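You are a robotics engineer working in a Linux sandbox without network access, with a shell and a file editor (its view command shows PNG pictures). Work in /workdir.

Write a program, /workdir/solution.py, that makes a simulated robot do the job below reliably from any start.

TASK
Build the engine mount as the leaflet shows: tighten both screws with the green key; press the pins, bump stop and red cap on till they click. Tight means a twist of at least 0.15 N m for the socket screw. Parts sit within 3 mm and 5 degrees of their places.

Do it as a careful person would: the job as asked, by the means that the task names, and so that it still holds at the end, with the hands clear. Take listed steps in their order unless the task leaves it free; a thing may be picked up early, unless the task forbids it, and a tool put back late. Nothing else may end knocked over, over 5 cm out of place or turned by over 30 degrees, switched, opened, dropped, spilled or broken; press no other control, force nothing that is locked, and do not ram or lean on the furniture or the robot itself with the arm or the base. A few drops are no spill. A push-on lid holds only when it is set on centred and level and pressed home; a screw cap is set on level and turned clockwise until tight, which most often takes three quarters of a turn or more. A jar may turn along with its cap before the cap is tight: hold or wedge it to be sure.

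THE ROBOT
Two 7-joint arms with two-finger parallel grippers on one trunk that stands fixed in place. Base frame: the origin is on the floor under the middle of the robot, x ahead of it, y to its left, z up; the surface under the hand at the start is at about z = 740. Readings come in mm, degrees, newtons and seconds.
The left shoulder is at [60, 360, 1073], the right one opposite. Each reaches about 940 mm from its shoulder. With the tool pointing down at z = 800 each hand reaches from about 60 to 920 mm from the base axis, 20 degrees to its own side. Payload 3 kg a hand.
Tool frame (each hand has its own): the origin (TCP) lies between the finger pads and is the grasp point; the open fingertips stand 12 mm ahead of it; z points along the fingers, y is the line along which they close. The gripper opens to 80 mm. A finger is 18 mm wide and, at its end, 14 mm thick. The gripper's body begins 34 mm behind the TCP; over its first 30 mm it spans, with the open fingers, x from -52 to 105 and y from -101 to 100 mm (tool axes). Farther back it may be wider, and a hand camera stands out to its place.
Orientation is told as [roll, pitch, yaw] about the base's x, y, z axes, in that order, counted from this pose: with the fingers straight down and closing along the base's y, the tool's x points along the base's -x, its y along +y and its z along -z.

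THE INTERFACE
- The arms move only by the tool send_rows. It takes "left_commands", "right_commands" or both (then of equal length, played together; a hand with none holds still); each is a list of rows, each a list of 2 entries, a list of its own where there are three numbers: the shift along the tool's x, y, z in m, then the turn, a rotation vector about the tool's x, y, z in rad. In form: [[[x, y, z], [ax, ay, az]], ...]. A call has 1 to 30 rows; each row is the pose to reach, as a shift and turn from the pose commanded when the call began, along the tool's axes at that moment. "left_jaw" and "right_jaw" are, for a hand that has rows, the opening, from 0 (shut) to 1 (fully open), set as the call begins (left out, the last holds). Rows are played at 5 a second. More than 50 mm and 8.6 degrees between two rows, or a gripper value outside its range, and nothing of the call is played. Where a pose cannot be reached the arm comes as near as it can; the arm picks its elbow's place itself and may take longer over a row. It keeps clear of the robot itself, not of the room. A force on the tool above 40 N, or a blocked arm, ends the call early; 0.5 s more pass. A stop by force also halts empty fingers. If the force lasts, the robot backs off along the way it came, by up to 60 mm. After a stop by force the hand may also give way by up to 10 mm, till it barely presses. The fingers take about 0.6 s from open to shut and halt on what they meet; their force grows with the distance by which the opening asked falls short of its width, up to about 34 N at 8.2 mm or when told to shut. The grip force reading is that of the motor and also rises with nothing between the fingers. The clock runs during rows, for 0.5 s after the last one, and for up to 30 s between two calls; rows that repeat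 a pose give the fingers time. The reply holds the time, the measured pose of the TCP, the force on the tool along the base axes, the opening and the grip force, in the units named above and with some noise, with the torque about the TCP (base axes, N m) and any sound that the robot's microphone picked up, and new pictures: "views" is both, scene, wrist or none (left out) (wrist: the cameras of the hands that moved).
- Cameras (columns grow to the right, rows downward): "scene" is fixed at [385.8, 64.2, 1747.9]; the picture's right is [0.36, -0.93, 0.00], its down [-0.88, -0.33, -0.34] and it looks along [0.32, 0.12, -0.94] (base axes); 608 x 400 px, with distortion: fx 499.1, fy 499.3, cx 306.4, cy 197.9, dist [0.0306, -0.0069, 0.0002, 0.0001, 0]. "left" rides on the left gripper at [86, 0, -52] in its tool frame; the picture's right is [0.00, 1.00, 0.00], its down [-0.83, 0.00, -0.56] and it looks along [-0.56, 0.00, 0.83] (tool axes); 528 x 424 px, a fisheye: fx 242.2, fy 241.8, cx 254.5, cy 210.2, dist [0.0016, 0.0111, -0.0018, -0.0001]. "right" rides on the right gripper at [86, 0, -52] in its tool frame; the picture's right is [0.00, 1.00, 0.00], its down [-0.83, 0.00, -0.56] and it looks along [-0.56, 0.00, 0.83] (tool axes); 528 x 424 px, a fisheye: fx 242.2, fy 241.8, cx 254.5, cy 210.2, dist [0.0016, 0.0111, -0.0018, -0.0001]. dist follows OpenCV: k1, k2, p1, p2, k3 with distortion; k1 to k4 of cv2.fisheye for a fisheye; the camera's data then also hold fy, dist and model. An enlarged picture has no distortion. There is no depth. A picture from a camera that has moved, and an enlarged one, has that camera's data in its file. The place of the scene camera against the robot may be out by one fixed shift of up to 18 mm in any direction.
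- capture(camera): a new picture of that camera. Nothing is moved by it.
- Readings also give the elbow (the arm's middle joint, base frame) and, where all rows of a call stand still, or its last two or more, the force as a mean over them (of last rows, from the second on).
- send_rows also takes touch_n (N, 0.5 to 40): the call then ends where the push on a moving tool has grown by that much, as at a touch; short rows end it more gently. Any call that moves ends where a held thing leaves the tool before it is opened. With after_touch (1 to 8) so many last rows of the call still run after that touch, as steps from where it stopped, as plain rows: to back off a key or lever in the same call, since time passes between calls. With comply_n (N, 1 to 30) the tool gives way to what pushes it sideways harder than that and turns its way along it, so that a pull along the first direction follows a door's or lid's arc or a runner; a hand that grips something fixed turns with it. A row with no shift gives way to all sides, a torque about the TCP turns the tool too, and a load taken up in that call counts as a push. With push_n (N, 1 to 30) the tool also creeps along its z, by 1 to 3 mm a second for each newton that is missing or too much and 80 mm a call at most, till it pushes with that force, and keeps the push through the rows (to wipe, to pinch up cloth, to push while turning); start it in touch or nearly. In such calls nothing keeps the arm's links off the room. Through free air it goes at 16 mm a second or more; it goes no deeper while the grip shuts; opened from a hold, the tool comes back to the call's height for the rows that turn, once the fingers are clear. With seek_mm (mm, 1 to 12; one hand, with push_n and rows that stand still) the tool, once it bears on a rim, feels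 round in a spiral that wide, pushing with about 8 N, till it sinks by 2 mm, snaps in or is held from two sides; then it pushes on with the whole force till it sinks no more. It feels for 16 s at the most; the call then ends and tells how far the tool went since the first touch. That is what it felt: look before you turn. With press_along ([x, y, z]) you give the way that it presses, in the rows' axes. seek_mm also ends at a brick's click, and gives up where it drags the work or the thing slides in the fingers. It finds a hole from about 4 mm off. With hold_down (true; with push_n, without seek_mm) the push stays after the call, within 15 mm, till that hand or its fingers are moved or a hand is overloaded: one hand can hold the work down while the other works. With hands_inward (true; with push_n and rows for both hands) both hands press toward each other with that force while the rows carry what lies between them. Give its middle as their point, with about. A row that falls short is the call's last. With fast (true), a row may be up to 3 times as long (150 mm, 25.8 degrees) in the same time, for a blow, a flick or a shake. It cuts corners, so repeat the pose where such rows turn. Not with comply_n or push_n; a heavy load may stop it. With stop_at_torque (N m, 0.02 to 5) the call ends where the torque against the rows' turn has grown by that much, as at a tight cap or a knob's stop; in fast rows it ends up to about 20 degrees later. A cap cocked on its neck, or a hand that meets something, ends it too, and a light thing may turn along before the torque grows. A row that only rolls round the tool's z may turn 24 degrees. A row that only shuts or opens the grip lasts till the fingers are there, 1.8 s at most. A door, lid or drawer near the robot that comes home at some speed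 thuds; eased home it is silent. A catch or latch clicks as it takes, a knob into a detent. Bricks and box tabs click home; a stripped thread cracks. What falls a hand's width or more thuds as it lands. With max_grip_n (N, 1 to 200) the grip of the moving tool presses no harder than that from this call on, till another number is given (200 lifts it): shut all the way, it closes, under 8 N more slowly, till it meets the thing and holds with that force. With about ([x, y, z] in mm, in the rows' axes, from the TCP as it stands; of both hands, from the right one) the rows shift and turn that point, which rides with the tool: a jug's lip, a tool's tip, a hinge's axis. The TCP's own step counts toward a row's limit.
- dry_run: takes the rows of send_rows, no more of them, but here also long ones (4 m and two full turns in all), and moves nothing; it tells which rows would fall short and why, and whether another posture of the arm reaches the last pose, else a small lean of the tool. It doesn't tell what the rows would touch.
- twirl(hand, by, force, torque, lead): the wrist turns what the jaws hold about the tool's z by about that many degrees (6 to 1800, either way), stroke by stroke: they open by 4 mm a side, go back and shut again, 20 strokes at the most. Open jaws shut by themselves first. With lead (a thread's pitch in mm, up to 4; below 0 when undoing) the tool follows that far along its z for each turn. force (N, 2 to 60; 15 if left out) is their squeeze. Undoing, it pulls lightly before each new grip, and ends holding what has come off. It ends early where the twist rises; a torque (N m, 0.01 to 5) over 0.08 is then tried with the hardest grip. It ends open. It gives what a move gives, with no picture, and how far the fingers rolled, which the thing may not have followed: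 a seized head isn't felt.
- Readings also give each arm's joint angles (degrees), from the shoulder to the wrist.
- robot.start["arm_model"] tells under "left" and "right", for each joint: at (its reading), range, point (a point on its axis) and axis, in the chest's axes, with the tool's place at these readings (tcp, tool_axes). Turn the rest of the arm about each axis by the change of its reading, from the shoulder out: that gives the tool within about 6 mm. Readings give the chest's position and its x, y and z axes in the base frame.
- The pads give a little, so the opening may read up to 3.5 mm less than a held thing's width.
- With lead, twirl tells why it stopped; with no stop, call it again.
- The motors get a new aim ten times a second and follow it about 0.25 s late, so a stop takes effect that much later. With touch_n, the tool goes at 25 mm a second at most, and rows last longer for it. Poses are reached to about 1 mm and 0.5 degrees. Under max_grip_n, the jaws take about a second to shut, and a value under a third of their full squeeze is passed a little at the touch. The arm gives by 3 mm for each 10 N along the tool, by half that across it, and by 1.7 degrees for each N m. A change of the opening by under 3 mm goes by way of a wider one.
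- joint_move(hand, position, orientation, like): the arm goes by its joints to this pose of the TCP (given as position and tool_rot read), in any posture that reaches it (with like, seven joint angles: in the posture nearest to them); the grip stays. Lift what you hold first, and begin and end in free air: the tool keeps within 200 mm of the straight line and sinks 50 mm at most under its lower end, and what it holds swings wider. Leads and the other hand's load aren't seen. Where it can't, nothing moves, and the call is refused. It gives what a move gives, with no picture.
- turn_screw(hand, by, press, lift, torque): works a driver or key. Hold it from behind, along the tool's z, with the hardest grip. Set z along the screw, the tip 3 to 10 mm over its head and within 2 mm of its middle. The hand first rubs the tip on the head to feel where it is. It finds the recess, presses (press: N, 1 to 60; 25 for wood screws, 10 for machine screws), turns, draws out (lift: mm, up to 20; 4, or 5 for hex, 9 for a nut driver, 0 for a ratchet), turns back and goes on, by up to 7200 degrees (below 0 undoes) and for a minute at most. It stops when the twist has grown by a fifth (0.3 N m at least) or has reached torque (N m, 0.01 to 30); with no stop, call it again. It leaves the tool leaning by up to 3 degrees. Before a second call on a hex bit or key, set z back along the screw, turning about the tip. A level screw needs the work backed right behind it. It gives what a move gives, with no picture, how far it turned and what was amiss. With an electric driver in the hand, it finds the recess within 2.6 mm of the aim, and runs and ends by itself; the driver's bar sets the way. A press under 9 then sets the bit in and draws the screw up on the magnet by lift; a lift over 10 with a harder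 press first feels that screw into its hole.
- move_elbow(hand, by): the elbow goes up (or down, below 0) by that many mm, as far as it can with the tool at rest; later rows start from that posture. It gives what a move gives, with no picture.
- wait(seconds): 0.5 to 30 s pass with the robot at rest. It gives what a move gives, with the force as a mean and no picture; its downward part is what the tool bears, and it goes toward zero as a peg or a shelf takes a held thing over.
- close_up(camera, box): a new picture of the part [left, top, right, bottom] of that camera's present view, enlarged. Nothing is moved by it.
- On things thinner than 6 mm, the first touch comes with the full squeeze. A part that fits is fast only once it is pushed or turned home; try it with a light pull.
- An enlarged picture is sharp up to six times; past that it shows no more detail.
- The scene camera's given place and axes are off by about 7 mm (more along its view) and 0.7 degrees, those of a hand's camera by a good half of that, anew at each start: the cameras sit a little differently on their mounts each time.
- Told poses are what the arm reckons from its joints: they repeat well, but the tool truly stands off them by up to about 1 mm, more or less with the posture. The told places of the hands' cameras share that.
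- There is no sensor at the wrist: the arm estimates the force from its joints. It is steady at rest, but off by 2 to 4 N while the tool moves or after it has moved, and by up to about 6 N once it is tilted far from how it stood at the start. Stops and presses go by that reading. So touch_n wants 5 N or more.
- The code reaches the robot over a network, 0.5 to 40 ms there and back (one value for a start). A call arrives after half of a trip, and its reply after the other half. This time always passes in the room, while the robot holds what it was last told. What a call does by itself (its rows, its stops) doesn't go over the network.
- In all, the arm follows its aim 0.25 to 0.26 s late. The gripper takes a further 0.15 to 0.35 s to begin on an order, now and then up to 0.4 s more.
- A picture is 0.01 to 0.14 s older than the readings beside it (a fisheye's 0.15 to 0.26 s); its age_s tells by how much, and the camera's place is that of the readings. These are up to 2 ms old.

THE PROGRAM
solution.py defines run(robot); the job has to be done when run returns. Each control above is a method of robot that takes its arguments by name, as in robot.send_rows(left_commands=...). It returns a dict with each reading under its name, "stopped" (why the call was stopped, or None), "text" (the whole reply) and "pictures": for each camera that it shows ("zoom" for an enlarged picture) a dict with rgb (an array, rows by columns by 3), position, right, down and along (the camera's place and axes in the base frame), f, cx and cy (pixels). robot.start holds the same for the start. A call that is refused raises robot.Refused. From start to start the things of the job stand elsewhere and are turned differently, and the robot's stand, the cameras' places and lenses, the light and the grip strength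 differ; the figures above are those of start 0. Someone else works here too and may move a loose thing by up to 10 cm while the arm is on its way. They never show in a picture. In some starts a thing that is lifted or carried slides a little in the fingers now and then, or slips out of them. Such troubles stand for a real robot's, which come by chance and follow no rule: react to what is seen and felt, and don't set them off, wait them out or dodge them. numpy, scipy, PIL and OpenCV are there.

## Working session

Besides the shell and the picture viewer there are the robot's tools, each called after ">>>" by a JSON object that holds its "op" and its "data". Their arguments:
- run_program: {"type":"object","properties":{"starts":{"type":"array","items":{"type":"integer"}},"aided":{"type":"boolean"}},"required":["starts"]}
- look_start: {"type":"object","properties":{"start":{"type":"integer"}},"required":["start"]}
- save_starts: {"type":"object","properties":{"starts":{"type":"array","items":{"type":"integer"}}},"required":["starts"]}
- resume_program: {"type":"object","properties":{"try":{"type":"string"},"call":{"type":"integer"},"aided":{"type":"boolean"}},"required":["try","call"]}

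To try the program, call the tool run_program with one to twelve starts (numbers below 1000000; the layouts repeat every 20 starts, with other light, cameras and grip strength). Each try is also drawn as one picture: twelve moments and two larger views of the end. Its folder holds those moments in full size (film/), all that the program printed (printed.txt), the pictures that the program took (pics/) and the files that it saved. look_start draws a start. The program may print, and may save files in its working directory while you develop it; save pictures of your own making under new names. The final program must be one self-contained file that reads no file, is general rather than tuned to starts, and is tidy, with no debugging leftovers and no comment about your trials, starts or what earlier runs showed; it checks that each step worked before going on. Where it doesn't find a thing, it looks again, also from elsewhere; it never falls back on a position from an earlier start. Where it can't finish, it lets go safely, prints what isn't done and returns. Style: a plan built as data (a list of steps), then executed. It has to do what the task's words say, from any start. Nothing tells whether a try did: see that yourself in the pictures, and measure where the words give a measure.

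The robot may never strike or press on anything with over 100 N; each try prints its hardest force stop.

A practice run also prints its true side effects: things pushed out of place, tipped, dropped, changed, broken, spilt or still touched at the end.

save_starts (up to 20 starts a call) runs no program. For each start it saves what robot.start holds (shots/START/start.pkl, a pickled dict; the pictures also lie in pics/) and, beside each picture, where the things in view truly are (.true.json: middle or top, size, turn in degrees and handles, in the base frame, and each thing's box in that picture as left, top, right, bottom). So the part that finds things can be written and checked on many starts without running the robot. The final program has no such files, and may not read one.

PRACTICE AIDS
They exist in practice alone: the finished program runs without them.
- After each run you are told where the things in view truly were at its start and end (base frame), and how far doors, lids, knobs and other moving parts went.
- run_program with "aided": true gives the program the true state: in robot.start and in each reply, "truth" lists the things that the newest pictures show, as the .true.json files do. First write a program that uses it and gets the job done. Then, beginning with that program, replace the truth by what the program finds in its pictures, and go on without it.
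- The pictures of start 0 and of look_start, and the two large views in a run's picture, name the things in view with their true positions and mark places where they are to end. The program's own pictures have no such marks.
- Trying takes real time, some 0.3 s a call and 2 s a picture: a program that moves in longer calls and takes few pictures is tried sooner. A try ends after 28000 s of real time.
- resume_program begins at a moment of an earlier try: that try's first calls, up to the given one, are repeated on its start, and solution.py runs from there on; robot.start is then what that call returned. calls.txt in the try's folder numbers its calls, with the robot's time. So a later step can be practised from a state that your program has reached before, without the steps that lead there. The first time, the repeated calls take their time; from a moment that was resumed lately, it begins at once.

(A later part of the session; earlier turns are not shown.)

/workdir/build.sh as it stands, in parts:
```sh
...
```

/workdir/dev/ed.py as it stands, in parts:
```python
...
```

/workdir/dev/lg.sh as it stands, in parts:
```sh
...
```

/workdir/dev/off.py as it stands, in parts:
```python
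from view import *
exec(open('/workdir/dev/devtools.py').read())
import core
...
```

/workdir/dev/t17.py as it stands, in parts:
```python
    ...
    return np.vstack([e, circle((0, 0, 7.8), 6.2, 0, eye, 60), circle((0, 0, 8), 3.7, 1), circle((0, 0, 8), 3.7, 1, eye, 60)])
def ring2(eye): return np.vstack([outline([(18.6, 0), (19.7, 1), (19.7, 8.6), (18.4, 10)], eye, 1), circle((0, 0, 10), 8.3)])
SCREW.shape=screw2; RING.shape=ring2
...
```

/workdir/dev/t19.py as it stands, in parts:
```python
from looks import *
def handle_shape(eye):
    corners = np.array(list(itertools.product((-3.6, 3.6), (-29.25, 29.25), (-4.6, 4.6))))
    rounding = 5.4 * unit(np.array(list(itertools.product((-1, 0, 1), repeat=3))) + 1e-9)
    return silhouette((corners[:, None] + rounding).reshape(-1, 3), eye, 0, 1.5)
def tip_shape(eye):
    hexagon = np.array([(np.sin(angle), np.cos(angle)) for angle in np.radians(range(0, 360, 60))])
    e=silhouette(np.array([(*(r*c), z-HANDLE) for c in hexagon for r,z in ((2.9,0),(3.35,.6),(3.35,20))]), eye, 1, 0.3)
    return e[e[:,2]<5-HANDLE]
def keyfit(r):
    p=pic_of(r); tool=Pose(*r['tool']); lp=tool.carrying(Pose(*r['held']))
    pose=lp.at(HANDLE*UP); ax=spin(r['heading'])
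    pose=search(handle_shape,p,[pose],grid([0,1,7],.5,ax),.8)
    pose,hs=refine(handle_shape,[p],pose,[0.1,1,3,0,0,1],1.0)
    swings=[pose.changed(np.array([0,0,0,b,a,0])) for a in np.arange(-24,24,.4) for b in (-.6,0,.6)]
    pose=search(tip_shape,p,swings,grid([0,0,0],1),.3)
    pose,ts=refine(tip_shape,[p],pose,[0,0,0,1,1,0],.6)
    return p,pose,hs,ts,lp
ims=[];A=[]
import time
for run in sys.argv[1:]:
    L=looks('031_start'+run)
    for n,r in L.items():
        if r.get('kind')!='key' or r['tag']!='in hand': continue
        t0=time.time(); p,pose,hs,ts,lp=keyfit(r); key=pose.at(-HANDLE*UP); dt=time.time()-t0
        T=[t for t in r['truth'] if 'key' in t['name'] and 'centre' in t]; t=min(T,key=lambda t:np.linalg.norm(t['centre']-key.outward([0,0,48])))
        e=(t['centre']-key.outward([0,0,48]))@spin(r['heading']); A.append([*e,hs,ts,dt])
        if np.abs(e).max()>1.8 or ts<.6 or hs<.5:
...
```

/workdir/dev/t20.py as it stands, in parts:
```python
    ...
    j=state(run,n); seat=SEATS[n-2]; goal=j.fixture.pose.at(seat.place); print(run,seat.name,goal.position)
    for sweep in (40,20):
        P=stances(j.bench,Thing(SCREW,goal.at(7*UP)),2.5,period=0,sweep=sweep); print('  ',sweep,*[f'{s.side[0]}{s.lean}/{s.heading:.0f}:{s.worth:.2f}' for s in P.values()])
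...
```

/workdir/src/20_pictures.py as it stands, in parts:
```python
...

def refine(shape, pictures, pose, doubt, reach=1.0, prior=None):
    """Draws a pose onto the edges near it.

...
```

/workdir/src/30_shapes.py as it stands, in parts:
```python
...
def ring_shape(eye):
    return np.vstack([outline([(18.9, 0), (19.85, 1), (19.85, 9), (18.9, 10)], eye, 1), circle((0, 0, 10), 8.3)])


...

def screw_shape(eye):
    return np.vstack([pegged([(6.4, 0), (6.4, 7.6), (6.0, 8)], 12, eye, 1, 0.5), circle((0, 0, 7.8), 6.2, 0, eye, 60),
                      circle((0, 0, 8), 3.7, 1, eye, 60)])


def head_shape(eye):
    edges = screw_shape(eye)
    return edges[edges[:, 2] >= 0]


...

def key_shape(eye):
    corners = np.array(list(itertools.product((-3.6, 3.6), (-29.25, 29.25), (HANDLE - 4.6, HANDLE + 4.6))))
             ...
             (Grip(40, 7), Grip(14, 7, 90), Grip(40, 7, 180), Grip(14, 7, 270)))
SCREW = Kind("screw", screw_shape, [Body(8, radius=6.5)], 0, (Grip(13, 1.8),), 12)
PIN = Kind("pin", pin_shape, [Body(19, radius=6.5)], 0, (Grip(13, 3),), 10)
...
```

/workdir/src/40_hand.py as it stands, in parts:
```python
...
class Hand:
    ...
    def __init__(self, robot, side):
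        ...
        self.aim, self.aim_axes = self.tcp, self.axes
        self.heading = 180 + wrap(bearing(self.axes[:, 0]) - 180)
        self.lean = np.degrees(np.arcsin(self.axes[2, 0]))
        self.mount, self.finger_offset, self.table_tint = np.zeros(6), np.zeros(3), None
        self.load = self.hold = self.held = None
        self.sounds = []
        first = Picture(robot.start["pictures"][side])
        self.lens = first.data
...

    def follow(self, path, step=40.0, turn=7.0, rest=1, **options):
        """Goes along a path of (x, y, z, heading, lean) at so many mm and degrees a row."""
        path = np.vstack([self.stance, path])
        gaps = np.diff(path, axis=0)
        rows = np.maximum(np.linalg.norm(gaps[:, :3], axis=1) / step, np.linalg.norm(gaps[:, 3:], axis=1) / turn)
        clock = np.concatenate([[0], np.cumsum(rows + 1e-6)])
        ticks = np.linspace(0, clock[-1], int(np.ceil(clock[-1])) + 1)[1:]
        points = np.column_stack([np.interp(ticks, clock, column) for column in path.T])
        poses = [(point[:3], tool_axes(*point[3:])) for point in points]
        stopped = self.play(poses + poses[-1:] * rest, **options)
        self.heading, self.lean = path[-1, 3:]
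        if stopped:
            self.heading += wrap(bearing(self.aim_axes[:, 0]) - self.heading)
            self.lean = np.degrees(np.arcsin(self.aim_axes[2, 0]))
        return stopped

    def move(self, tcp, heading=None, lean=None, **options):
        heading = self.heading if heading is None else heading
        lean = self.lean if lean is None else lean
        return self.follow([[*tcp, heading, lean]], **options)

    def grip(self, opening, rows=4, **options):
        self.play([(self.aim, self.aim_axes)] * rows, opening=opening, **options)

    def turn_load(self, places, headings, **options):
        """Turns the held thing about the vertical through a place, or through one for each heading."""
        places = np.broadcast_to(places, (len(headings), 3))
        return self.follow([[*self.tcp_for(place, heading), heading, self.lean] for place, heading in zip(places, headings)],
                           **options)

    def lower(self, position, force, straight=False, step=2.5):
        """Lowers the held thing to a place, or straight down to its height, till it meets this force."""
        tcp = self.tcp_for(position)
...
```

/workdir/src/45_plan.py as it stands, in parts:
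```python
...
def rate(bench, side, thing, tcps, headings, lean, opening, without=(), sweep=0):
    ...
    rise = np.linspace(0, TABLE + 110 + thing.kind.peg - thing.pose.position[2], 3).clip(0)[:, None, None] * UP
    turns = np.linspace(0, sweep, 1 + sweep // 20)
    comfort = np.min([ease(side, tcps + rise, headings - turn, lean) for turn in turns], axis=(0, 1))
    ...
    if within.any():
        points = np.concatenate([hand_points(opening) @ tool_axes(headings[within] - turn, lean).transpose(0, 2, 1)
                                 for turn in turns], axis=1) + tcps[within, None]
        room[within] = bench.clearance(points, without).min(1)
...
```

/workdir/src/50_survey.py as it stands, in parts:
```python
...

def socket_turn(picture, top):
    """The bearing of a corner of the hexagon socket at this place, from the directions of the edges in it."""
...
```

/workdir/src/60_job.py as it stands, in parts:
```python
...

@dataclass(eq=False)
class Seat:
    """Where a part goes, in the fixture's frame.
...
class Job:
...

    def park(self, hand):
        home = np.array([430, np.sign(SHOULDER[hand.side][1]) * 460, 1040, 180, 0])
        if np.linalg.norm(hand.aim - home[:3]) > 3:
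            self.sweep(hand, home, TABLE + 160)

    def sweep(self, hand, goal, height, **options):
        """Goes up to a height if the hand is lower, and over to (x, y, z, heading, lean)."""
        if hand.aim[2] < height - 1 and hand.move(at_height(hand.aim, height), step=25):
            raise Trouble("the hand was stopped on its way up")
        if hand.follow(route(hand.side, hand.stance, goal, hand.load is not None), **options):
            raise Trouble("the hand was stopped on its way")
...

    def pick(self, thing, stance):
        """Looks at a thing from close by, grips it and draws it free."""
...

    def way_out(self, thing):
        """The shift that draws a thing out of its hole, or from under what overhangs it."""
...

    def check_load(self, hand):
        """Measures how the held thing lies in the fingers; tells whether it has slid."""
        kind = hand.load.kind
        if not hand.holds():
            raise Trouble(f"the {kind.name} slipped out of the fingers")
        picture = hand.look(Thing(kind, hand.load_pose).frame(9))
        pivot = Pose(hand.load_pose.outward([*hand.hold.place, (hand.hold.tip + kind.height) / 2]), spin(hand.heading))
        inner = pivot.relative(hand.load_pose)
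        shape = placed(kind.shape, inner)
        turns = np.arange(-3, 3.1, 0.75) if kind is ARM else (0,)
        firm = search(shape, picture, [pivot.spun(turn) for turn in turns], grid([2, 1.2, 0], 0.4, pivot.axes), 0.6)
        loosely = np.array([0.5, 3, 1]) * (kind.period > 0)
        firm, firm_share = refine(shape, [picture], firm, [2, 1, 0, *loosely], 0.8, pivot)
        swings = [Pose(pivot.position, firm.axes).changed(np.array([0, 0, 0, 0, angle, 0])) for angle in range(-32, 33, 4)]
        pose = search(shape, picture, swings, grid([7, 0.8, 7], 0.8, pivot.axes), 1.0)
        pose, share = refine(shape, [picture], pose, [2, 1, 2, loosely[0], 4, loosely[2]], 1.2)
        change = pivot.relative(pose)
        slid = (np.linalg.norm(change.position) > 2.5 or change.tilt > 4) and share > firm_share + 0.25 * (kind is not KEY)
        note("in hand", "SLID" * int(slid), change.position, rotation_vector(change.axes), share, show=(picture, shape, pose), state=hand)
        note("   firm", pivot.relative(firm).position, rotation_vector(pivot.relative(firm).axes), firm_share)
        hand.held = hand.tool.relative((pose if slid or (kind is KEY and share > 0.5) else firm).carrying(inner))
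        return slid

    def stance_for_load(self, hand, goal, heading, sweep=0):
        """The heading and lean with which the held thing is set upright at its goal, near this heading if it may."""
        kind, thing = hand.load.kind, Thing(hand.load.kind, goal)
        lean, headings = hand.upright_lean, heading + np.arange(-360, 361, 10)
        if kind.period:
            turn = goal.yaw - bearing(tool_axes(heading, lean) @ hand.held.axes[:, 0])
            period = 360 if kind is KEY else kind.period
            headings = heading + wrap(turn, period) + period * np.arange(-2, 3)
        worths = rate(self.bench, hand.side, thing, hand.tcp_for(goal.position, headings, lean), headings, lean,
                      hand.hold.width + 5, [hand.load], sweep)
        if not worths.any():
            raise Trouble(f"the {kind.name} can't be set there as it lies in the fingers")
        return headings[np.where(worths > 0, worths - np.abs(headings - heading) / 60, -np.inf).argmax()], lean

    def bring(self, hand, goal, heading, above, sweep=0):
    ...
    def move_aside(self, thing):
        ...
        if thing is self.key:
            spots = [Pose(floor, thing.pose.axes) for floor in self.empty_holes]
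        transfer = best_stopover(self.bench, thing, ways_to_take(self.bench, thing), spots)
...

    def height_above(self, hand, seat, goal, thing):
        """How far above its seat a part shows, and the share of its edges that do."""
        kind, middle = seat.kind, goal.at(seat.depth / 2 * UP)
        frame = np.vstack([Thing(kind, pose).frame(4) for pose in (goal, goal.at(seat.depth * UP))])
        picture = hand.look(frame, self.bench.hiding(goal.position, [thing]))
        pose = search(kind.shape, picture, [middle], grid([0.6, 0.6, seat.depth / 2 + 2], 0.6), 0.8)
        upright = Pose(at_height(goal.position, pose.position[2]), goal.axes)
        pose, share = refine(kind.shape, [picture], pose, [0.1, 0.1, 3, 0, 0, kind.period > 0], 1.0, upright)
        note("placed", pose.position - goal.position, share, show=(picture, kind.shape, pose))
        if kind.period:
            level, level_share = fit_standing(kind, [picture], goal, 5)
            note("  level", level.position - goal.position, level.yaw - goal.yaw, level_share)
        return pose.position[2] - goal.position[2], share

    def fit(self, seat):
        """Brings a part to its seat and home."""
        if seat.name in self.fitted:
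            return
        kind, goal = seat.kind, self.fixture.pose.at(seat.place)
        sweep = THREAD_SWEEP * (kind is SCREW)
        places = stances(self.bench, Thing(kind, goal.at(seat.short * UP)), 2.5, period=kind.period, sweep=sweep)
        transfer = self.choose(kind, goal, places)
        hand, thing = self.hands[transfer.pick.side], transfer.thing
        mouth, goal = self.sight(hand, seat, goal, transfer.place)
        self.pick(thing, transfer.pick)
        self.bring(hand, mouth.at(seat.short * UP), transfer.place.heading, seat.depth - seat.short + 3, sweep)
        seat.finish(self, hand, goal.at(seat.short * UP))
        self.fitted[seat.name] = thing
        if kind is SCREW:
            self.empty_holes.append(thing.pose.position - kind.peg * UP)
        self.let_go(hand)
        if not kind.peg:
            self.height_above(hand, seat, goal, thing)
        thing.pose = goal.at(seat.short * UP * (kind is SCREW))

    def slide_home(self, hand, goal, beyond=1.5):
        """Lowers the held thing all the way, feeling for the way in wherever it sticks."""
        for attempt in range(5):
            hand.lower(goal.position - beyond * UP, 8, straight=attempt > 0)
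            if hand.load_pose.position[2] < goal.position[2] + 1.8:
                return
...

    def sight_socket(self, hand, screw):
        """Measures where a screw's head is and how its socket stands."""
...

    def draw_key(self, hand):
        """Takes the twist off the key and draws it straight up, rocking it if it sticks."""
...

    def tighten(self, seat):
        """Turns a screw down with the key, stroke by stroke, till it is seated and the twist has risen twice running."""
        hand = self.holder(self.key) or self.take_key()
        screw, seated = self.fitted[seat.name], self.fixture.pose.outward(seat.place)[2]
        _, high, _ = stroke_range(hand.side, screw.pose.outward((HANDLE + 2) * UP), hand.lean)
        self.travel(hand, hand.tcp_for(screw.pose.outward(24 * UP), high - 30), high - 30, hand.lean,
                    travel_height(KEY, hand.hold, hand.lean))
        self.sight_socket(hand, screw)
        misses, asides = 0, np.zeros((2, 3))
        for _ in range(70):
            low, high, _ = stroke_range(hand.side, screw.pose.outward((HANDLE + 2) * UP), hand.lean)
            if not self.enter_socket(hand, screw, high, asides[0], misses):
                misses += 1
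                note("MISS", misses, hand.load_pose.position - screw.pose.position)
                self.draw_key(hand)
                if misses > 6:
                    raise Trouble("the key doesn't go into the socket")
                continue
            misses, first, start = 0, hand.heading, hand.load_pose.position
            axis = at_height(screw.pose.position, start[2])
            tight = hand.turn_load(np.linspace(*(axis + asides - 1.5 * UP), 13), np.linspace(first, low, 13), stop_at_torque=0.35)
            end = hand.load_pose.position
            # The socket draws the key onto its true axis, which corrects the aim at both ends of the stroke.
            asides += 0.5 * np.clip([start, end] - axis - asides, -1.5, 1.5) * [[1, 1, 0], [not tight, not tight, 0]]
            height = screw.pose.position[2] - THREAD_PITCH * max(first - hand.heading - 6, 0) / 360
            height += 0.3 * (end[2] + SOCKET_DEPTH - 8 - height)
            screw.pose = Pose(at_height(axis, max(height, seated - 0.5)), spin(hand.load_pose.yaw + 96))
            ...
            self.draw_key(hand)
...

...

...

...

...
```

```bash
cd /workdir; grep -h "pull" runs/031_start*/log.txt | sed 's/ M=.*//; s/p=\[[^]]*\]//' | cut -c1-100
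```

```text
[304] pull [0.  0.1 0.1] [ 0.51  0.23 -0.4 ] |  F=[ -0.7  -2.7 -10.7]
[332] pull [-0.2 -0.2  0. ] [ 0.02  0.15 -0.4 ] |  F=[ -1.8   1.5 -10.2]
[302] pull [0.  0.1 0.1] [-0.18 -0.16 -0.4 ] |  F=[  0.3   0.6 -10.4]
[330] pull [-0.5  0.2 -0.1] [ 0.28 -0.31 -0.5 ] |  F=[-1.2  0.9 -8.1]
[337] pull [0.7 0.8 4.3] [0.45 0.62 1.2 ] |  F=[ 3.9 -1.9  0.1]
[341] pull [1.  0.5 4.9] [ 1.62  1.42 -0.6 ] |  F=[ 3.4 -2.   0. ]
[345] pull [1.1 0.5 3.9] [ 4.08  2.46 -3.4 ] |  F=[ 2.9 -1.7 -0.3]
[349] pull [1.3 0.7 4.4] [ 5.85  3.46 -3.99] |  F=[ 3.6 -1.6  0.3]
[311] pull [0.2 0.  0. ] [ 0.56  2.95 -0.48] |  F=[ 3.5  2.  -5.1]
[339] pull [-0.1 -0.1  0.1] [ 0.12  0.03 -0.6 ] |  F=[  0.8   2.7 -11.6]
[343] pull [0.2 0.  0.1] [ 0.55  0.28 -0.2 ] |  F=[ 0.1 -1.7 -9.5]
[374] pull [0.  0.2 0.3] [-0.33  0.25 -0.5 ] |  F=[ -1.1   1.6 -12.3]
[412] pull [0.1 0.  0.1] [-0.21  0.25 -0.1 ] |  F=[ -0.4   0.4 -12.1]
[440] pull [-0.2 -0.1  0.1] [-0.31 -0.11 -0.2 ] |  F=[ 1.   1.8 -9. ]
[313] pull [-0.2  0.   0.1] [-0.75 -0.6  -3.64] |  F=[ 4.4  0.6 -7. ]
[319] pull [-0.2 -0.1  0. ] [-0.68 -0.66 -3.2 ] |  F=[-0.2  2.4 -5.2]
[347] pull [0.1 0.  0. ] [0.07 2.34 0.6 ] |  F=[-1.7 -4.7 -6.1]
[365] pull [ 0.2 -0.1  0.1] [ 0.77 -0.04 -0.3 ] |  F=[-0.1 -1.8 -9.6]
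[380] pull [-0.3  0.   0.1] [ 0.23 -0.63 -2.54] |  F=[ 2.6  1.8 -4.1]
[409] pull [-0.2 -0.1  0.1] [-0.43 -0.05  1.43] |  F=[ 1.6  0.3 -6.2]
[348] pull [ 0.1 -0.8  1. ] [ 0.05 -1.08 -0.2 ] |  F=[ 1.2  2.6 -7.9]
[379] pull [0.  0.2 0.3] [-0.21  0.29 -0.3 ] |  F=[  0.    0.8 -10.2]
```

```bash
cd /workdir; cp -r src bak/src_d; cat > tmp/e.py <<'EOF'
import sys; sys.path.insert(0,'/workdir/dev')
from ed import *
# pictures
sub('20_pictures.py','''def refine(shape, pictures''','''def agreement(shape, picture, pose, tolerance=0.5):
    """The share of a shape's edge points that show within so many mm of their places."""
    edges = visible_edges(shape, picture, pose)
    if len(edges) < 8:
        return 0.0
    return nearest_edges(picture, pose, edges, max(tolerance / pixel_size(picture, pose.position), 1.5))[2].mean()


def refine(shape, pictures''')
# shapes
sub('30_shapes.py','outline([(18.9, 0), (19.85, 1), (19.85, 9), (18.9, 10)], eye, 1)','outline([(18.6, 0), (19.7, 1), (19.7, 8.6), (18.4, 10)], eye, 1)')
between('30_shapes.py','def screw_shape','def head_shape','''def screw_shape(eye):
    edges = pegged([(6.4, 0), (6.4, 7.6), (6.0, 8)], 12, eye, 1, 0.5)
    edges[np.abs(edges[:, 2] - 0.5) < 0.6, 6] = 0
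    return np.vstack([edges, circle((0, 0, 7.8), 6.2, 0, eye, 60), circle((0, 0, 8), 3.7, 1),
                      circle((0, 0, 8), 3.7, 1, eye, 60)])


''')
between('30_shapes.py','def key_shape','@dataclass\nclass Body','''def handle_shape(eye):
    """The key's handle, about its middle."""
    rounding = 5.4 * unit(np.array(list(itertools.product((-1, 0, 1), repeat=3))) + 1e-9)
    return silhouette((CUBE[:, None] * [3.6, 29.25, 4.6] + rounding).reshape(-1, 3), eye, 0, 1.5)


def shaft_outline(eye, pitch):
    """The key's shaft, which hangs from the middle of the handle."""
    corners = [(radius * np.sin(angle), radius * np.cos(angle), z - HANDLE) for angle in np.radians(range(0, 360, 60))
               for radius, z in ((2.9, 0), (3.35, 0.6), (3.35, HANDLE))]
    return silhouette(np.array(corners), eye, 1, pitch)


def tip_shape(eye):
    edges = shaft_outline(eye, 0.3)
    return edges[edges[:, 2] < 5 - HANDLE]


def key_shape(eye):
    eye = eye - HANDLE * UP
    shaft = shaft_outline(eye, 0.7)
    shaft = shaft[~behind_cylinder(shaft, eye, 14, -10, 10) & (shaft[:, 2] < -12)]
    return np.vstack([handle_shape(eye), shaft]) + [0, 0, HANDLE, 0, 0, 0, 0]


''')
sub('30_shapes.py','(Grip(13, 1.8),), 12)','(Grip(13, 1),), 12)')
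# hand
between('40_hand.py','    def follow(self','    def move(self','''    def follow(self, path, step=40.0, turn=7.0, rest=1, **options):
        """Goes along a path of (x, y, z, heading, lean) at so many mm and degrees a row."""
        path = np.vstack([self.stance, path])
        gaps = np.diff(path, axis=0)
        rows = np.maximum(np.linalg.norm(gaps[:, :3], axis=1) / step, np.linalg.norm(gaps[:, 3:], axis=1) / turn)
        clock = np.concatenate([[0], np.cumsum(rows + 1e-6)])
        ticks = np.linspace(0, clock[-1], int(np.ceil(clock[-1])) + 1)
        points = np.column_stack([np.interp(ticks, clock, column) for column in path.T])
        axes = tool_axes(points[:, 3], points[:, 4])
        slant = rotation_vector(self.aim_axes.T @ axes[0])
        levelling = np.linspace(0, 1, 1 + int(np.ceil((np.linalg.norm(slant) - 0.5) / 6)))[1:]
        poses = [(self.aim, self.aim_axes @ turned(share * slant)) for share in levelling] + list(zip(points[1:, :3], axes[1:]))
        stopped = self.play(poses + poses[-1:] * rest, **options)
        self.heading, self.lean = path[-1, 3:]
        if stopped:
            apart = np.linalg.norm(points[:, :3] - self.tcp, axis=1) + 100 * np.linalg.norm(axes - self.axes, axis=(1, 2))
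            self.read_attitude(points[apart.argmin(), 3])
        return stopped

    def read_attitude(self, near):
        """Sets heading and lean by the commanded axes, counting whole turns from a heading near it."""
        self.heading = near + wrap(bearing(self.aim_axes[:, 0]) - near)
        self.lean = np.degrees(np.arcsin(self.aim_axes[2, 0]))

    def untangle(self, tcp):
        """Goes by the joints to a place, pointing down, in the posture that the arm had at the start."""
        self.reply = self.robot.joint_move(hand=self.side, position=tcp.tolist(), orientation=[0, 0, 0],
                                           like=list(self.robot.start[f"{self.side}_joint angles"]))
        self.aim, self.aim_axes = self.tcp, self.axes
        self.read_attitude(180)

''')
sub('40_hand.py','''        self.heading = 180 + wrap(bearing(self.axes[:, 0]) - 180)
        self.lean = np.degrees(np.arcsin(self.axes[2, 0]))
''','''        self.heading = self.lean = None
        self.read_attitude(180)
''')
# plan
sub('45_plan.py','''        points = np.concatenate([hand_points(opening) @ tool_axes(headings[within] - turn, lean).transpose(0, 2, 1)
                                 for turn in turns], axis=1) + tcps[within, None]''','''        points = np.concatenate([hand_points(opening - 6 * (turn < sweep))
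                                 @ tool_axes(headings[within] - turn, lean).transpose(0, 2, 1)
                                 for turn in turns], axis=1) + tcps[within, None]''')
sub('45_plan.py','turns = np.linspace(0, sweep, 1 + sweep // 20)','turns = np.linspace(0, sweep, 1 + sweep // 15)')
sub('60_job.py','THREAD_SWEEP = 40','THREAD_SWEEP = 30')
EOF
python3 tmp/e.py; ./build.sh; cd dev; sed -i 's/for sweep in (40,20)/for sweep in (30,)/; /pick/d' t20.py; python3 t20.py; grep -n "joint_move\|orientation" -r ../dev/e*.py | head -3
```

```text
1737 solution.py
031_start34 screw 2 [ 867.68 -104.64  817.  ]
   30 r25/360:0.23 r30/360:0.60 r35/360:0.64 r40/360:0.59 r45/350:0.53
031_start34 screw 1 [867.8  -14.64 817.  ]
   30 l35/-10:0.11 l40/-10:0.47 l45/-20:0.37 r30/400:0.24 r35/410:0.40 r40/410:0.47 r45/390:0.21
031_start23 screw 1 [818.28 -15.59 817.  ]
   30 l15/-10:0.04 l20/-20:0.30 l25/-20:0.44 l30/-10:0.43 l35/-20:0.38 l40/-20:0.24 l45/310:0.54 r15/420:0.09 r20/420:0.18 r25/420:0.21 r30/420:0.26 r35/360:0.44 r40/350:0.45 r45/80:0.84
031_start21 screw 1 [ 817.9 -115.1  817. ]
   30 l40/-20:0.13 l45/-20:0.32 r-10/260:0.97 r-5/260:0.87 r0/290:0.37 r5/320:0.14 r10/110:0.23 r15/350:0.22 r20/330:0.29 r25/330:0.57 r30/100:0.65 r35/90:0.84 r40/90:0.98 r45/90:0.98
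```

```bash
cd /workdir; cat > tmp/e.py <<'EOF'
import sys; sys.path.insert(0,'/workdir/dev')
from ed import *
J='60_job.py'
between(J,'    def park(self','    def sweep(self','''    def park(self, hand):
        home = np.array([430, np.sign(SHOULDER[hand.side][1]) * 460, 1040, 180, 0])
        if np.linalg.norm(hand.aim - home[:3]) > 3:
            try:
                self.sweep(hand, home, TABLE + 160)
            except Trouble:
                hand.move(at_height(hand.tcp, home[2]))
                hand.untangle(home[:3])

''')
between(J,'    def pick(self','    def way_out','''    def grasp(self, thing, stance):
        """Looks at a thing from close by, grips it and measures how it lies in the fingers."""
        hand, kind, grip = self.hands[stance.side], thing.kind, stance.grip

        def holding_point(pose, heading):
            axes = tool_axes(heading, stance.lean)
            corner = (axes @ [-8.8, 0, 12]) * [1, 1, 0] * (stance.lean > 36 and not kind.period)
            return pose.outward(grip.point(stance.lean)) - axes @ hand.finger_offset - corner

        above = holding_point(thing.pose, stance.heading) + 40 * UP
        self.travel(hand, above, stance.heading, stance.lean, travel_height(kind, grip, stance.lean), opening=grip.width + 8)
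        hiding = self.bench.hiding(thing.pose.position, [thing])
        picture = hand.look(thing.frame(7), hiding)
        pose, share = fit_leaning(kind, picture, thing.pose) if kind is KEY else fit_standing(kind, [picture], thing.pose, 5)
        note("pick", kind.name, stance, pose.position, pose.position - thing.pose.position, share, pose.tilt, show=(picture, kind.shape, pose))
        if agreement(kind.shape, picture, pose) < 0.4:
            raise Trouble(f"the {kind.name} is no longer where it was")
        heading = stance.heading + wrap(pose.yaw - thing.pose.yaw)
        thing.pose = Pose(pose.position, spin(pose.yaw if kind.period else heading))
        tcp = holding_point(pose, heading)
        hand.move(at_height(tcp, above[2] - 10), heading)
        if hand.move(tcp, step=5, touch_n=10) and hand.tcp[2] > tcp[2] + 2.5:
            raise Trouble(f"the fingers met something beside the {kind.name}")
        hand.load, hand.hold, hand.held = thing, grip, hand.tool.relative(thing.pose)
        hand.grip(0, 5)
        note("gripped", hand=hand)
        if not hand.holds():
            hand.load = None
            hand.grip(grip.width + 8)
            raise Trouble(f"the fingers missed the {kind.name}")
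        if pose.tilt > 2:
            hand.move(holding_point(thing.pose, heading), step=4)
            hand.held = hand.tool.relative(thing.pose)
        hand.held.position[1] += hand.finger_offset[1] - hand.held.outward(grip.point(stance.lean))[1]
        if kind is not KEY:
            sighting = Sighting(hand, hiding)
            pose, share = sighting.shifted(3)
            note("reference", sighting.pivot.inward(pose.position), share, show=(sighting.picture, sighting.shape, pose), state=hand)
            if share > 0.35:
                sighting.accept(pose)

    def pick(self, thing, stance):
        """Grips a thing and draws it free."""
        hand = self.hands[stance.side]
        self.grasp(thing, stance)
        way_out = self.way_out(thing)
        if way_out.any() and hand.move(hand.aim + way_out, step=5):
            raise Trouble(f"the {thing.kind.name} didn't come free")

''')
between(J,'    def check_load(self','    def stance_for_load','''    def check_load(self, hand):
        """Measures how the held thing lies in the fingers; tells whether it has slid."""
        if not hand.holds():
            raise Trouble(f"the {hand.load.kind.name} slipped out of the fingers")
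        if hand.load.kind is KEY:
            return self.check_key(hand)
        sighting = Sighting(hand)
        (firm, firm_share), (sunk, sunk_share), (swung, swung_share) = sighting.shifted(1.2), sighting.sunk(), sighting.swung()
        pose = firm
        if swung_share > max(firm_share, sunk_share) + 0.25:
            pose = swung
        elif sunk.position[2] < firm.position[2] - 1.6 and sunk_share > firm_share - 0.03:
            pose = sunk
        change = sighting.pivot.relative(pose)
        note("in hand", "SLID" * (pose is not firm), change.position, rotation_vector(change.axes), firm_share, sunk_share, swung_share, show=(sighting.picture, sighting.shape, pose), state=hand)
        sighting.accept(pose)
        return pose is not firm

    def check_key(self, hand):
        """Measures how the key hangs in the fingers, from beside its place if the tip doesn't stand out there."""
        before, start, fits = hand.load_pose, hand.aim, []
        for aside in hand.asides:
            if aside or fits:
                hand.move(start + aside * hand.axes[:, 1], step=6)
            picture = hand.look(Thing(KEY, hand.load_pose).frame(12))
            pose, share = fit_hanging_key(picture, hand.load_pose, hand.heading)
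            note("in hand", aside, (pose.position - hand.load_pose.position) @ spin(hand.heading), pose.tilt, share, show=(picture, key_shape, pose), state=hand)
            fits.append((share, aside, hand.tool.relative(pose)))
            if share > 0.8:
                break
        share, aside, held = max(fits, key=lambda fit: fit[0])
        hand.asides.sort(key=lambda other: other != aside)
        if share > 0.45:
            hand.held = held
        return hand.load_pose.tilt > before.tilt + 4

''')
between(J,'    def height_above(self','    def slide_home','''    def height_above(self, hand, seat, goal, thing):
        """How far above its seat a part shows."""
        kind, middle = seat.kind, goal.at(seat.depth / 2 * UP)
        frame = np.vstack([Thing(kind, pose).frame(4) for pose in (goal, goal.at(seat.depth * UP))])
        picture = hand.look(frame, self.bench.hiding(goal.position, [thing]))
        pose = search(kind.shape, picture, [middle], grid([0.6, 0.6, seat.depth / 2 + 2], 0.6), 0.8)
        upright = Pose(at_height(goal.position, pose.position[2]), goal.axes)
        pose, _ = refine(kind.shape, [picture], pose, [0.1, 0.1, 3, 0, 0, kind.period > 0], 1.0, upright)
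        note("placed", pose.position - goal.position, agreement(kind.shape, picture, pose, 0.8), show=(picture, kind.shape, pose))
        if agreement(kind.shape, picture, pose, 0.8) < 0.3:
            raise Trouble(f"the {kind.name} doesn't show on its seat")
        return pose.position[2] - goal.position[2]

    def fit(self, seat):
        """Brings a part to its seat and home."""
        if seat.name in self.fitted:
            return
        kind, goal = seat.kind, self.fixture.pose.at(seat.place)
        sweep = THREAD_SWEEP * (kind is SCREW)
        places = stances(self.bench, Thing(kind, goal.at(seat.short * UP)), 2.5, period=kind.period, sweep=sweep)
        transfer = self.choose(kind, goal, places)
        hand, thing = self.hands[transfer.pick.side], transfer.thing
        mouth, goal = self.sight(hand, seat, goal, transfer.place)
        self.pick(thing, transfer.pick)
        origin = thing.pose.position
        self.bring(hand, mouth.at(seat.short * UP), transfer.place.heading, seat.depth - seat.short + 3, sweep)
        for _ in range(3):
            seat.finish(self, hand, goal.at(seat.short * UP))
            stance = replace(transfer.place, heading=hand.heading)
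            self.let_go(hand)
            height = 0 if kind.peg else self.height_above(hand, seat, goal, thing)
            if height < seat.short + 3:
                thing.pose = goal.at(seat.short * UP * (kind is SCREW))
                self.fitted[seat.name] = thing
                self.empty_holes += [origin] * (kind.peg > 0)
                return
            thing.pose.position = goal.outward(height * UP)
            self.grasp(thing, stance)
        raise Trouble(f"the {kind.name} doesn't stay down")

''')
sub(J,"spots = [Pose(floor, thing.pose.axes) for floor in self.empty_holes]","spots = [Pose(hole - SCREW.peg * UP, thing.pose.axes) for hole in self.empty_holes]")
between(J,'    def sight_socket(self','    def draw_key','''    def sight_socket(self, hand, screw, bore):
        """Measures where a screw's head is and how its socket stands; bore is where the screw comes to sit."""
        picture = hand.look(screw.frame(7))
        for start, reach in ((screw.pose.position, [3, 3, 0]), (bore + 4 * UP, [1.2, 1.2, 4.5])):
            pose = search(head_shape, picture, [Pose(start)], grid(reach, 0.3), 0.4)
            pose, _ = refine(head_shape, [picture], pose, [2, 2, 0, 0, 0, 0], 0.6)
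            share = agreement(head_shape, picture, pose)
            note("socket", pose.position, pose.position - bore, share, wrap(socket_turn(picture, pose.outward(8 * UP)) - screw.pose.yaw, 60), show=(picture, head_shape, pose))
            if share > 0.35 and np.linalg.norm((pose.position - bore)[:2]) < 3.5:
                screw.pose = Pose(pose.position, spin(socket_turn(picture, pose.outward(8 * UP))))
                return
        raise Trouble("the screw's head doesn't show")

    def enter_socket(self, hand, screw, bore, high, misses):
        """Sets the key into a screw's socket, at a heading that leaves a long stroke; tells whether it went in."""
        def matching():
            return high - (high - hand.heading - screw.pose.yaw + hand.load_pose.yaw + 90) % 60

        hand.turn_load(screw.pose.outward(25 * UP), np.linspace(hand.heading, matching(), 9), step=6, turn=8)
        hand.recentre()
        self.check_load(hand)
        if misses:
            hand.turn_load(screw.pose.outward(25 * UP), [hand.heading], step=6)
            self.sight_socket(hand, screw, bore)
        top, heading, lean = screw.pose.outward(8 * UP), matching(), hand.upright_lean
        hand.move(hand.tcp_for(top + 4 * UP, heading, lean), heading, lean, step=5, turn=5, rest=2)
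        hand.recentre()
        hand.lower(top - (SOCKET_DEPTH + 2.5) * UP, 7, step=4)
        if misses > 1 and hand.load_pose.position[2] > top[2] - 3:
            hand.feel_in(8)
        return abs(hand.load_pose.position[2] - top[2] + SOCKET_DEPTH + 0.5) < 3

''')
between(J,'    def tighten(self','    # ------------------------------------------------------------ when something','''    def tighten(self, seat):
        """Turns a screw down with the key, stroke by stroke, till it is seated and the twist has risen twice running."""
        hand = self.holder(self.key) or self.take_key()
        screw, bore = self.fitted[seat.name], self.fixture.pose.outward(seat.place)
        _, high, _ = stroke_range(hand.side, screw.pose.outward((HANDLE + 2) * UP), hand.lean)
        self.travel(hand, hand.tcp_for(screw.pose.outward(25 * UP), high - 30), high - 30, hand.lean,
                    travel_height(KEY, hand.hold, hand.lean))
        self.sight_socket(hand, screw, bore)
        misses = 0
        for _ in range(70):
            low, high, _ = stroke_range(hand.side, screw.pose.outward((HANDLE + 2) * UP), hand.lean)
            if not self.enter_socket(hand, screw, bore, high, misses):
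                misses += 1
                note("MISS", misses, hand.load_pose.position - screw.pose.position)
                self.draw_key(hand)
                if misses > 6:
                    raise Trouble("the key doesn't go into the socket")
                continue
            misses, first, start = 0, hand.heading, hand.load_pose.position
            axis = at_height(screw.pose.position, start[2])
            tight = hand.turn_load(axis - 1.5 * UP, np.linspace(first, low, 13), stop_at_torque=0.35)
            end = hand.load_pose.position
            height = screw.pose.position[2] - THREAD_PITCH * max(first - hand.heading - 6, 0) / 360
            height += 0.3 * (end[2] + SOCKET_DEPTH - 8 - height)
            note("stroke", tight, first, hand.heading, hand.lean, start - axis, end - axis, end[2] + SOCKET_DEPTH - 8, height, hand.reading("moment"), hand.force)
            tight = tight and hand.turn_load(end - UP, hand.heading - np.arange(2, 25, 2), turn=2, stop_at_torque=0.4)
            screw.pose = Pose(at_height(axis, max(height, bore[2] - 0.5)), spin(hand.load_pose.yaw + 96))
            self.draw_key(hand)
            if tight and height < bore[2] + 2.2:
                note("tight", height - bore[2], hand=hand)
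                return
        raise Trouble("the screw doesn't come tight")

    def return_key(self):
        """Sets the key into its stand as it stood, unless it is there."""
        if self.holder(self.key):
            self.put_back(self.holder(self.key), self.key_home)
        elif np.linalg.norm(self.key.pose.position - self.key_home.position) > 8:
            places = stances(self.bench, Thing(KEY, self.key_home), 2.5, [self.key])
            transfer = best_transfer(self.key, self.key_home, ways_to_take(self.bench, self.key), places)
            if not transfer.thing:
                raise Trouble("the hands find no way to bring the key to its stand")
            self.carry(transfer)

''')
sub('40_hand.py','''        self.sounds = []
''','''        self.sounds, self.asides = [], [0, 12, -12]
''')
open('/workdir/src/40_hand.py','a').write('''

class Sighting:
    """A picture of the thing in a hand, and the poses that it may have there, about the middle of the grip."""

    def __init__(self, hand, hiding=()):
        kind = hand.load.kind
        self.hand, self.picture = hand, hand.look(Thing(kind, hand.load_pose).frame(9), hiding)
        self.pivot = Pose(hand.load_pose.outward([*hand.hold.place, (hand.hold.tip + kind.height) / 2]), spin(hand.heading))
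        self.inner = self.pivot.relative(hand.load_pose)
        self.shape = placed(kind.shape, self.inner)
        self.turns = [self.pivot.spun(turn) for turn in (np.arange(-3, 3.1, 0.75) if kind is ARM else (0,))]
        self.looseness = np.array([0.5, 3, 1]) * (kind.period > 0)

    def fit(self, poses, shifts, step, doubt, prior):
        pose = search(self.shape, self.picture, poses, shifts, step)
        pose, _ = refine(self.shape, [self.picture], pose, doubt, 1.0, prior)
        return pose, agreement(self.shape, self.picture, pose)

    def shifted(self, reach):
        return self.fit(self.turns, grid([reach, 1.2, 0], 0.2, self.pivot.axes), 0.45, [2, 1, 0, *self.looseness], self.pivot)

    def sunk(self):
        shifts = grid([0, 0.8, 5], 0.2, self.pivot.axes) - 3 * UP
        return self.fit(self.turns, shifts, 0.45, [0, 1, 3, *self.looseness], self.pivot)

    def swung(self):
        swings = [self.pivot.changed(np.array([0, 0, 0, 0, angle, 0])) for angle in range(-32, 33, 4)]
        return self.fit(swings, grid([7, 0.8, 7], 0.8, self.pivot.axes), 1.0, [2, 1, 2, *np.maximum(self.looseness, [0, 4, 0])], None)

    def accept(self, pose):
        self.hand.held = self.hand.tool.relative(pose.carrying(self.inner))
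''')
sub('50_survey.py','def socket_turn(','''def fit_hanging_key(picture, pose, heading):
    """The pose of the key between the fingers, in which it may have swung, and the share of its tip's edges that show."""
    pose, share = pose.at(HANDLE * UP), 0
    for reach in (24, 2):
        pose = search(handle_shape, picture, [pose], grid([5, 1, 6], 0.5, spin(heading)), 0.8)
        pose, _ = refine(handle_shape, [picture], pose, [2, 1, 3, 0, 0, 1])
        swings = [pose.changed(np.array([0, 0, 0, roll, swing, 0]))
                  for swing in np.arange(-reach, reach, 0.4) for roll in (-0.6, 0, 0.6)]
        pose = search(tip_shape, picture, swings, np.zeros((1, 3)), 0.3)
        pose, share = refine(tip_shape, [picture], pose, [0, 0, 0, 1, 1, 0], 0.6)
    return pose.at(-HANDLE * UP), share


def socket_turn(''')
EOF
python3 tmp/e.py; ./build.sh; cd dev; cat > t19.py <<'EOF'
from looks import *
import time
for run in sys.argv[1:]:
    L=looks('031_start'+run); A=[]
    for n,r in list(L.items())[::2]:
        if r.get('kind')!='key' or r['tag']!='in hand': continue
        t0=time.time(); p=pic_of(r); lp=Pose(*r['tool']).carrying(Pose(*r['held'])); key,ts=fit_hanging_key(p,lp,r['heading']); dt=time.time()-t0
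        T=[t for t in r['truth'] if 'key' in t['name'] and 'centre' in t]; t=min(T,key=lambda t:np.linalg.norm(t['centre']-key.outward([0,0,48])))
        e=(t['centre']-key.outward([0,0,48]))@spin(r['heading']); A.append([*e,key.tilt-t['tilt'],ts,dt])
    B=np.array(A); G=B[B[:,4]>.8]; print(run,len(B),len(G),G.mean(0),G.std(0),np.abs(G).max(0)[:4])
EOF
python3 t19.py 21 22 25 29 38
```

```text
1821 solution.py
21 45 31 [ 0.95  0.17 -0.01 -0.12  0.96  0.26] [0.86 0.43 0.38 0.38 0.05 0.01] [2.7  1.21 0.78 0.88]
22 20 15 [0.87 0.12 0.44 0.23 0.95 0.26] [0.33 0.3  0.3  0.41 0.05 0.  ] [1.5  0.69 1.04 0.81]
25 33 22 [0.73 0.03 0.72 0.05 0.94 0.26] [0.45 0.49 0.35 0.56 0.06 0.  ] [1.41 0.97 1.32 1.14]
29 21 9 [1.81 0.08 0.08 0.68 0.96 0.26] [2.31 0.67 0.51 2.82 0.05 0.  ] [5.33 1.19 0.72 7.72]
38 28 19 [0.88 0.6  0.42 0.01 0.99 0.26] [0.35 0.39 0.3  0.61 0.   0.  ] [1.93 1.17 0.94 0.79]
```

```bash
cd /workdir/dev; cat > t21.py <<'EOF'
from looks import *
L=looks('031_start29'); ims=[]
for n in (59,61,66,71):
    r=L[n]; p=pic_of(r); lp=Pose(*r['tool']).carrying(Pose(*r['held'])); key,ts=fit_hanging_key(p,lp,r['heading'])
    T=[t for t in r['truth'] if 'key' in t['name'] and 'centre' in t][0]
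    print(n,r['lean'],(T['centre']-key.outward([0,0,48]))@spin(r['heading']),T['tilt'],key.tilt,(key.outward(86*UP)-lp.outward(86*UP))@spin(r['heading']),r['held'][0], (lp.outward(86*UP)-r['tool'][0])@spin(r['heading']))
    ims.append(draw(p,key_shape,key,gain=2))
sheet(ims,4,sc=.9)
EOF
python3 t21.py; cd ..; dev/lg.sh 031_start29 150 | awk -F'[][]' '$2>=365 && $2<=400' | grep -v "STOP\|lowered"
```

```text
59 -34.193167987566504 [ 1.08 -0.16  0.15] 0 1.5158377838996173 [-1.48  0.92  0.01] [47.91 -0.11 71.74] [-0.69 -0.07 -0.26]
61 -40.08691210786638 [-0.19  0.98  0.58] 5 5.028046714893214 [ 8.34 -0.37 -1.22] [49.33  0.1  71.11] [-8.05 -0.34 -0.1 ]
66 -37.7118476150726 [ 5.08  0.78 -0.72] 4 3.0445186836860993 [-4.05 -2.25  0.55] [49.39  0.67 73.3 ] [-5.77 -0.3  -2.18]
71 -37.15789356430647 [ 4.84 -1.53  0.44] 5 2.5293225163078707 [ 0.79  2.3  -0.43] [47.56  0.85 75.06] [-7.43 -0.2  -2.55]
[367] socket [817.45 -14.52 824.] [-1.07 -0.31 0.] 0.78 19.42 #57
[370] in hand [-1.46 0.4 -0.38] [0.12 0.61 0.74] 0.89 #58 TRUE [-1.3 0.81 0.08] tilt 0 vs 0
[370] firm [-3.5 0.4 -0.] [0.12 -1.18 0.51] 0.81
[373] stroke False 228.92 141.00 -34.19 [1. 0.79 0.] [1.1 -0.59 -0.4] 823.84 823.75 [-0.15 0.25 0.02]
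[378] in hand [-1.11 -0.07 -0.02] [-0.03 -1.08 -0.07] 0.80 #59 TRUE [0.68 0.29 0.16] tilt 0 vs 0
[378] firm [0.39 -0.05 0.] [-0.04 -0.02 -0.21] 0.78
[381] stroke False 267.12 141.00 -35.27 [0.09 0.72 0.] [0.97 -0.55 -0.2] 823.64 823.43 [0.07 -0.23 0.06]
[386] in hand SLID [-5.98 -0.23 -0.56] [0.12 -4.82 -0.7] 0.76 #60 TRUE [1.55 -0.23 -0.44] tilt 0 vs 0
[386] firm [0.31 -0.05 -0.] [-0.05 -0.54 -0.2] 0.69
[389] stroke False 267.62 141.00 -40.09 [0.21 0.38 0.] [0.74 -0.61 -0.5] 823.33 823.10 [0.01 -0.18 0.03]
[394] in hand SLID [7.58 0.16 -1.02] [-0.2 4.07 0.24] 0.90 #61 TRUE [5.22 -0.03 -0.5] tilt 5 vs 1
[394] firm [2.52 -0.02 -0.] [-0.04 -0.75 -1.08] 0.74
[397] stroke False 206.67 138.00 -36.01 [0.13 0.34 0.] [0.1 -0.01 -0.2] 822.35 822.73 [0.19 0.19 -0.06]
```

View /workdir/tmp/a.png

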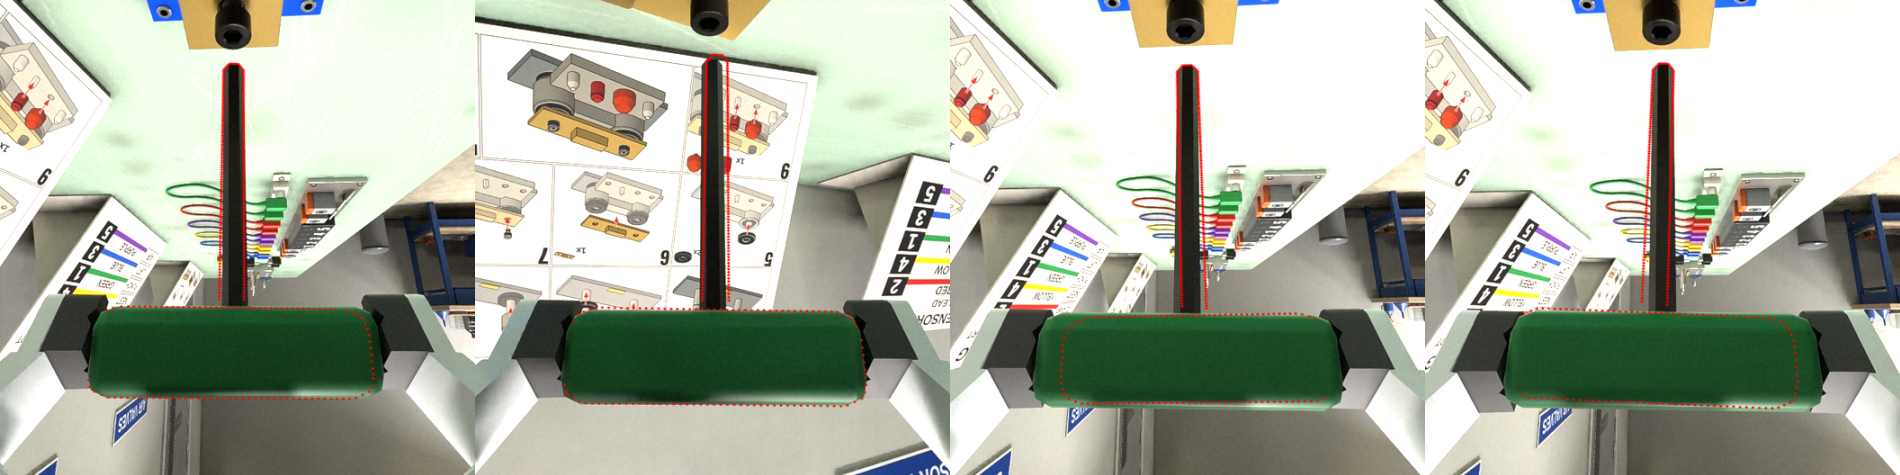

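```bash
cd /workdir; cat > tmp/e.py <<'EOF'
import sys; sys.path.insert(0,'/workdir/dev')
from ed import *
between('50_survey.py','def fit_hanging_key(','def socket_turn(','''def fit_hanging_key(picture, pose):
    """The key's pose between the fingers, where it may have sunk or swung, and the share of its tip's edges that show."""
    pose = pose.at(HANDLE * UP)
    sunk = search(handle_shape, picture, [pose], grid([0, 0, 5], 0.25) - 3 * UP, 0.8)
    note("   handle", sunk.position[2] - pose.position[2]) #DEV
    if sunk.position[2] < pose.position[2] - 1.8:
        pose = sunk
    swings = [pose.changed(np.array([0, 0, 0, roll, swing, 0])) for swing in np.arange(-24, 24, 0.4) for roll in (-0.6, 0, 0.6)]
    pose = search(tip_shape, picture, swings, np.zeros((1, 3)), 0.3)
    pose, share = refine(tip_shape, [picture], pose, [0, 0, 0, 1, 1, 0], 0.6)
    return pose.at(-HANDLE * UP), share


''')
sub('60_job.py','fit_hanging_key(picture, hand.load_pose, hand.heading)','fit_hanging_key(picture, hand.load_pose)')
sub('60_job.py','''            hand.feel_in(8)
        return abs(hand.load_pose.position[2] - top[2] + SOCKET_DEPTH + 0.5) < 3
''','''            hand.feel_in(8)
        above = hand.load_pose.position[2] - top[2]
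        if above > 1:
            # The key met the head too early: it has sunk in the fingers.
            hand.held.position -= (above + 0.8) * UP @ hand.axes
        return abs(above + SOCKET_DEPTH + 0.5) < 3
''')
EOF
python3 tmp/e.py; ./build.sh; cd dev; cat > t19.py <<'EOF'
from looks import *
DZ=[]
core.note=lambda *a,**k: DZ.append(a[1])
for run in sys.argv[1:]:
    L=looks('031_start'+run); A=[]; DZ.clear()
    for n,r in L.items():
        if r.get('kind')!='key': continue
        if r['tag']=='reference': held=Pose(*r['held']); continue
        if n%2: continue
        tool=Pose(*r['tool']); p=pic_of(r); lp=tool.carrying(held); key,ts=fit_hanging_key(p,lp)
        if ts>.8: held=tool.relative(key)
        T=[t for t in r['truth'] if 'key' in t['name'] and 'centre' in t]; t=min(T,key=lambda t:np.linalg.norm(t['centre']-key.outward([0,0,48])))
        e=(t['centre']-key.outward([0,0,48]))@spin(r['heading']); A.append([*e,key.tilt-t['tilt'],ts])
    B=np.array(A); G=B[B[:,4]>.8]; print(run,len(B),len(G),G.mean(0),G.std(0),np.abs(G).max(0)[:4],'dz',np.percentile(DZ,[0,10,50,90,100]))
EOF
python3 t19.py 21 22 25 26 27 29 37 38
```

```text
1825 solution.py
21 45 29 [2.03 0.21 0.11 0.86 0.96] [0.79 0.38 1.12 0.52 0.04] [3.38 1.04 1.97 1.57] dz [-2.   -1.75 -1.   -0.25  0.  ]
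22 20 15 [ 0.84 -0.1  -0.36  0.99  0.95] [0.94 0.29 0.77 0.77 0.05] [3.06 0.62 1.39 2.07] dz [-3.   -2.52 -1.25 -0.47 -0.25]
25 32 21 [ 1.17 -0.07  0.22  1.01  0.94] [1.25 0.33 0.6  1.09 0.06] [3.46 0.69 1.61 2.94] dz [-2.   -1.98 -1.   -0.25  0.25]
26 33 22 [ 2.01 -0.69 -0.38  1.68  0.93] [1.02 0.29 0.71 1.11 0.05] [3.81 1.25 1.67 3.88] dz [-2.   -1.7  -1.   -0.25  0.  ]
27 17 14 [ 0.59 -0.2  -0.26  0.76  0.95] [0.91 0.25 0.61 0.81 0.06] [2.32 0.7  1.14 2.05] dz [-2.25 -2.   -1.   -0.25  0.  ]
29 21 13 [-0.03  0.29 -0.48  0.38  0.97] [0.67 0.36 0.58 0.68 0.05] [1.34 0.9  1.61 1.49] dz [-2.   -1.75 -1.   -0.25  0.  ]
37 48 24 [ 0.18  0.8  -0.41  0.25  0.96] [1.02 0.33 0.62 0.96 0.04] [2.66 1.49 1.63 2.33] dz [-2.   -1.5  -0.5  -0.17  0.  ]
38 26 16 [ 0.76  0.51 -0.51  0.68  0.99] [0.69 0.31 0.68 0.74 0.  ] [1.93 1.21 1.56 2.26] dz [-4.5  -3.5  -1.25 -0.25 -0.25]
```

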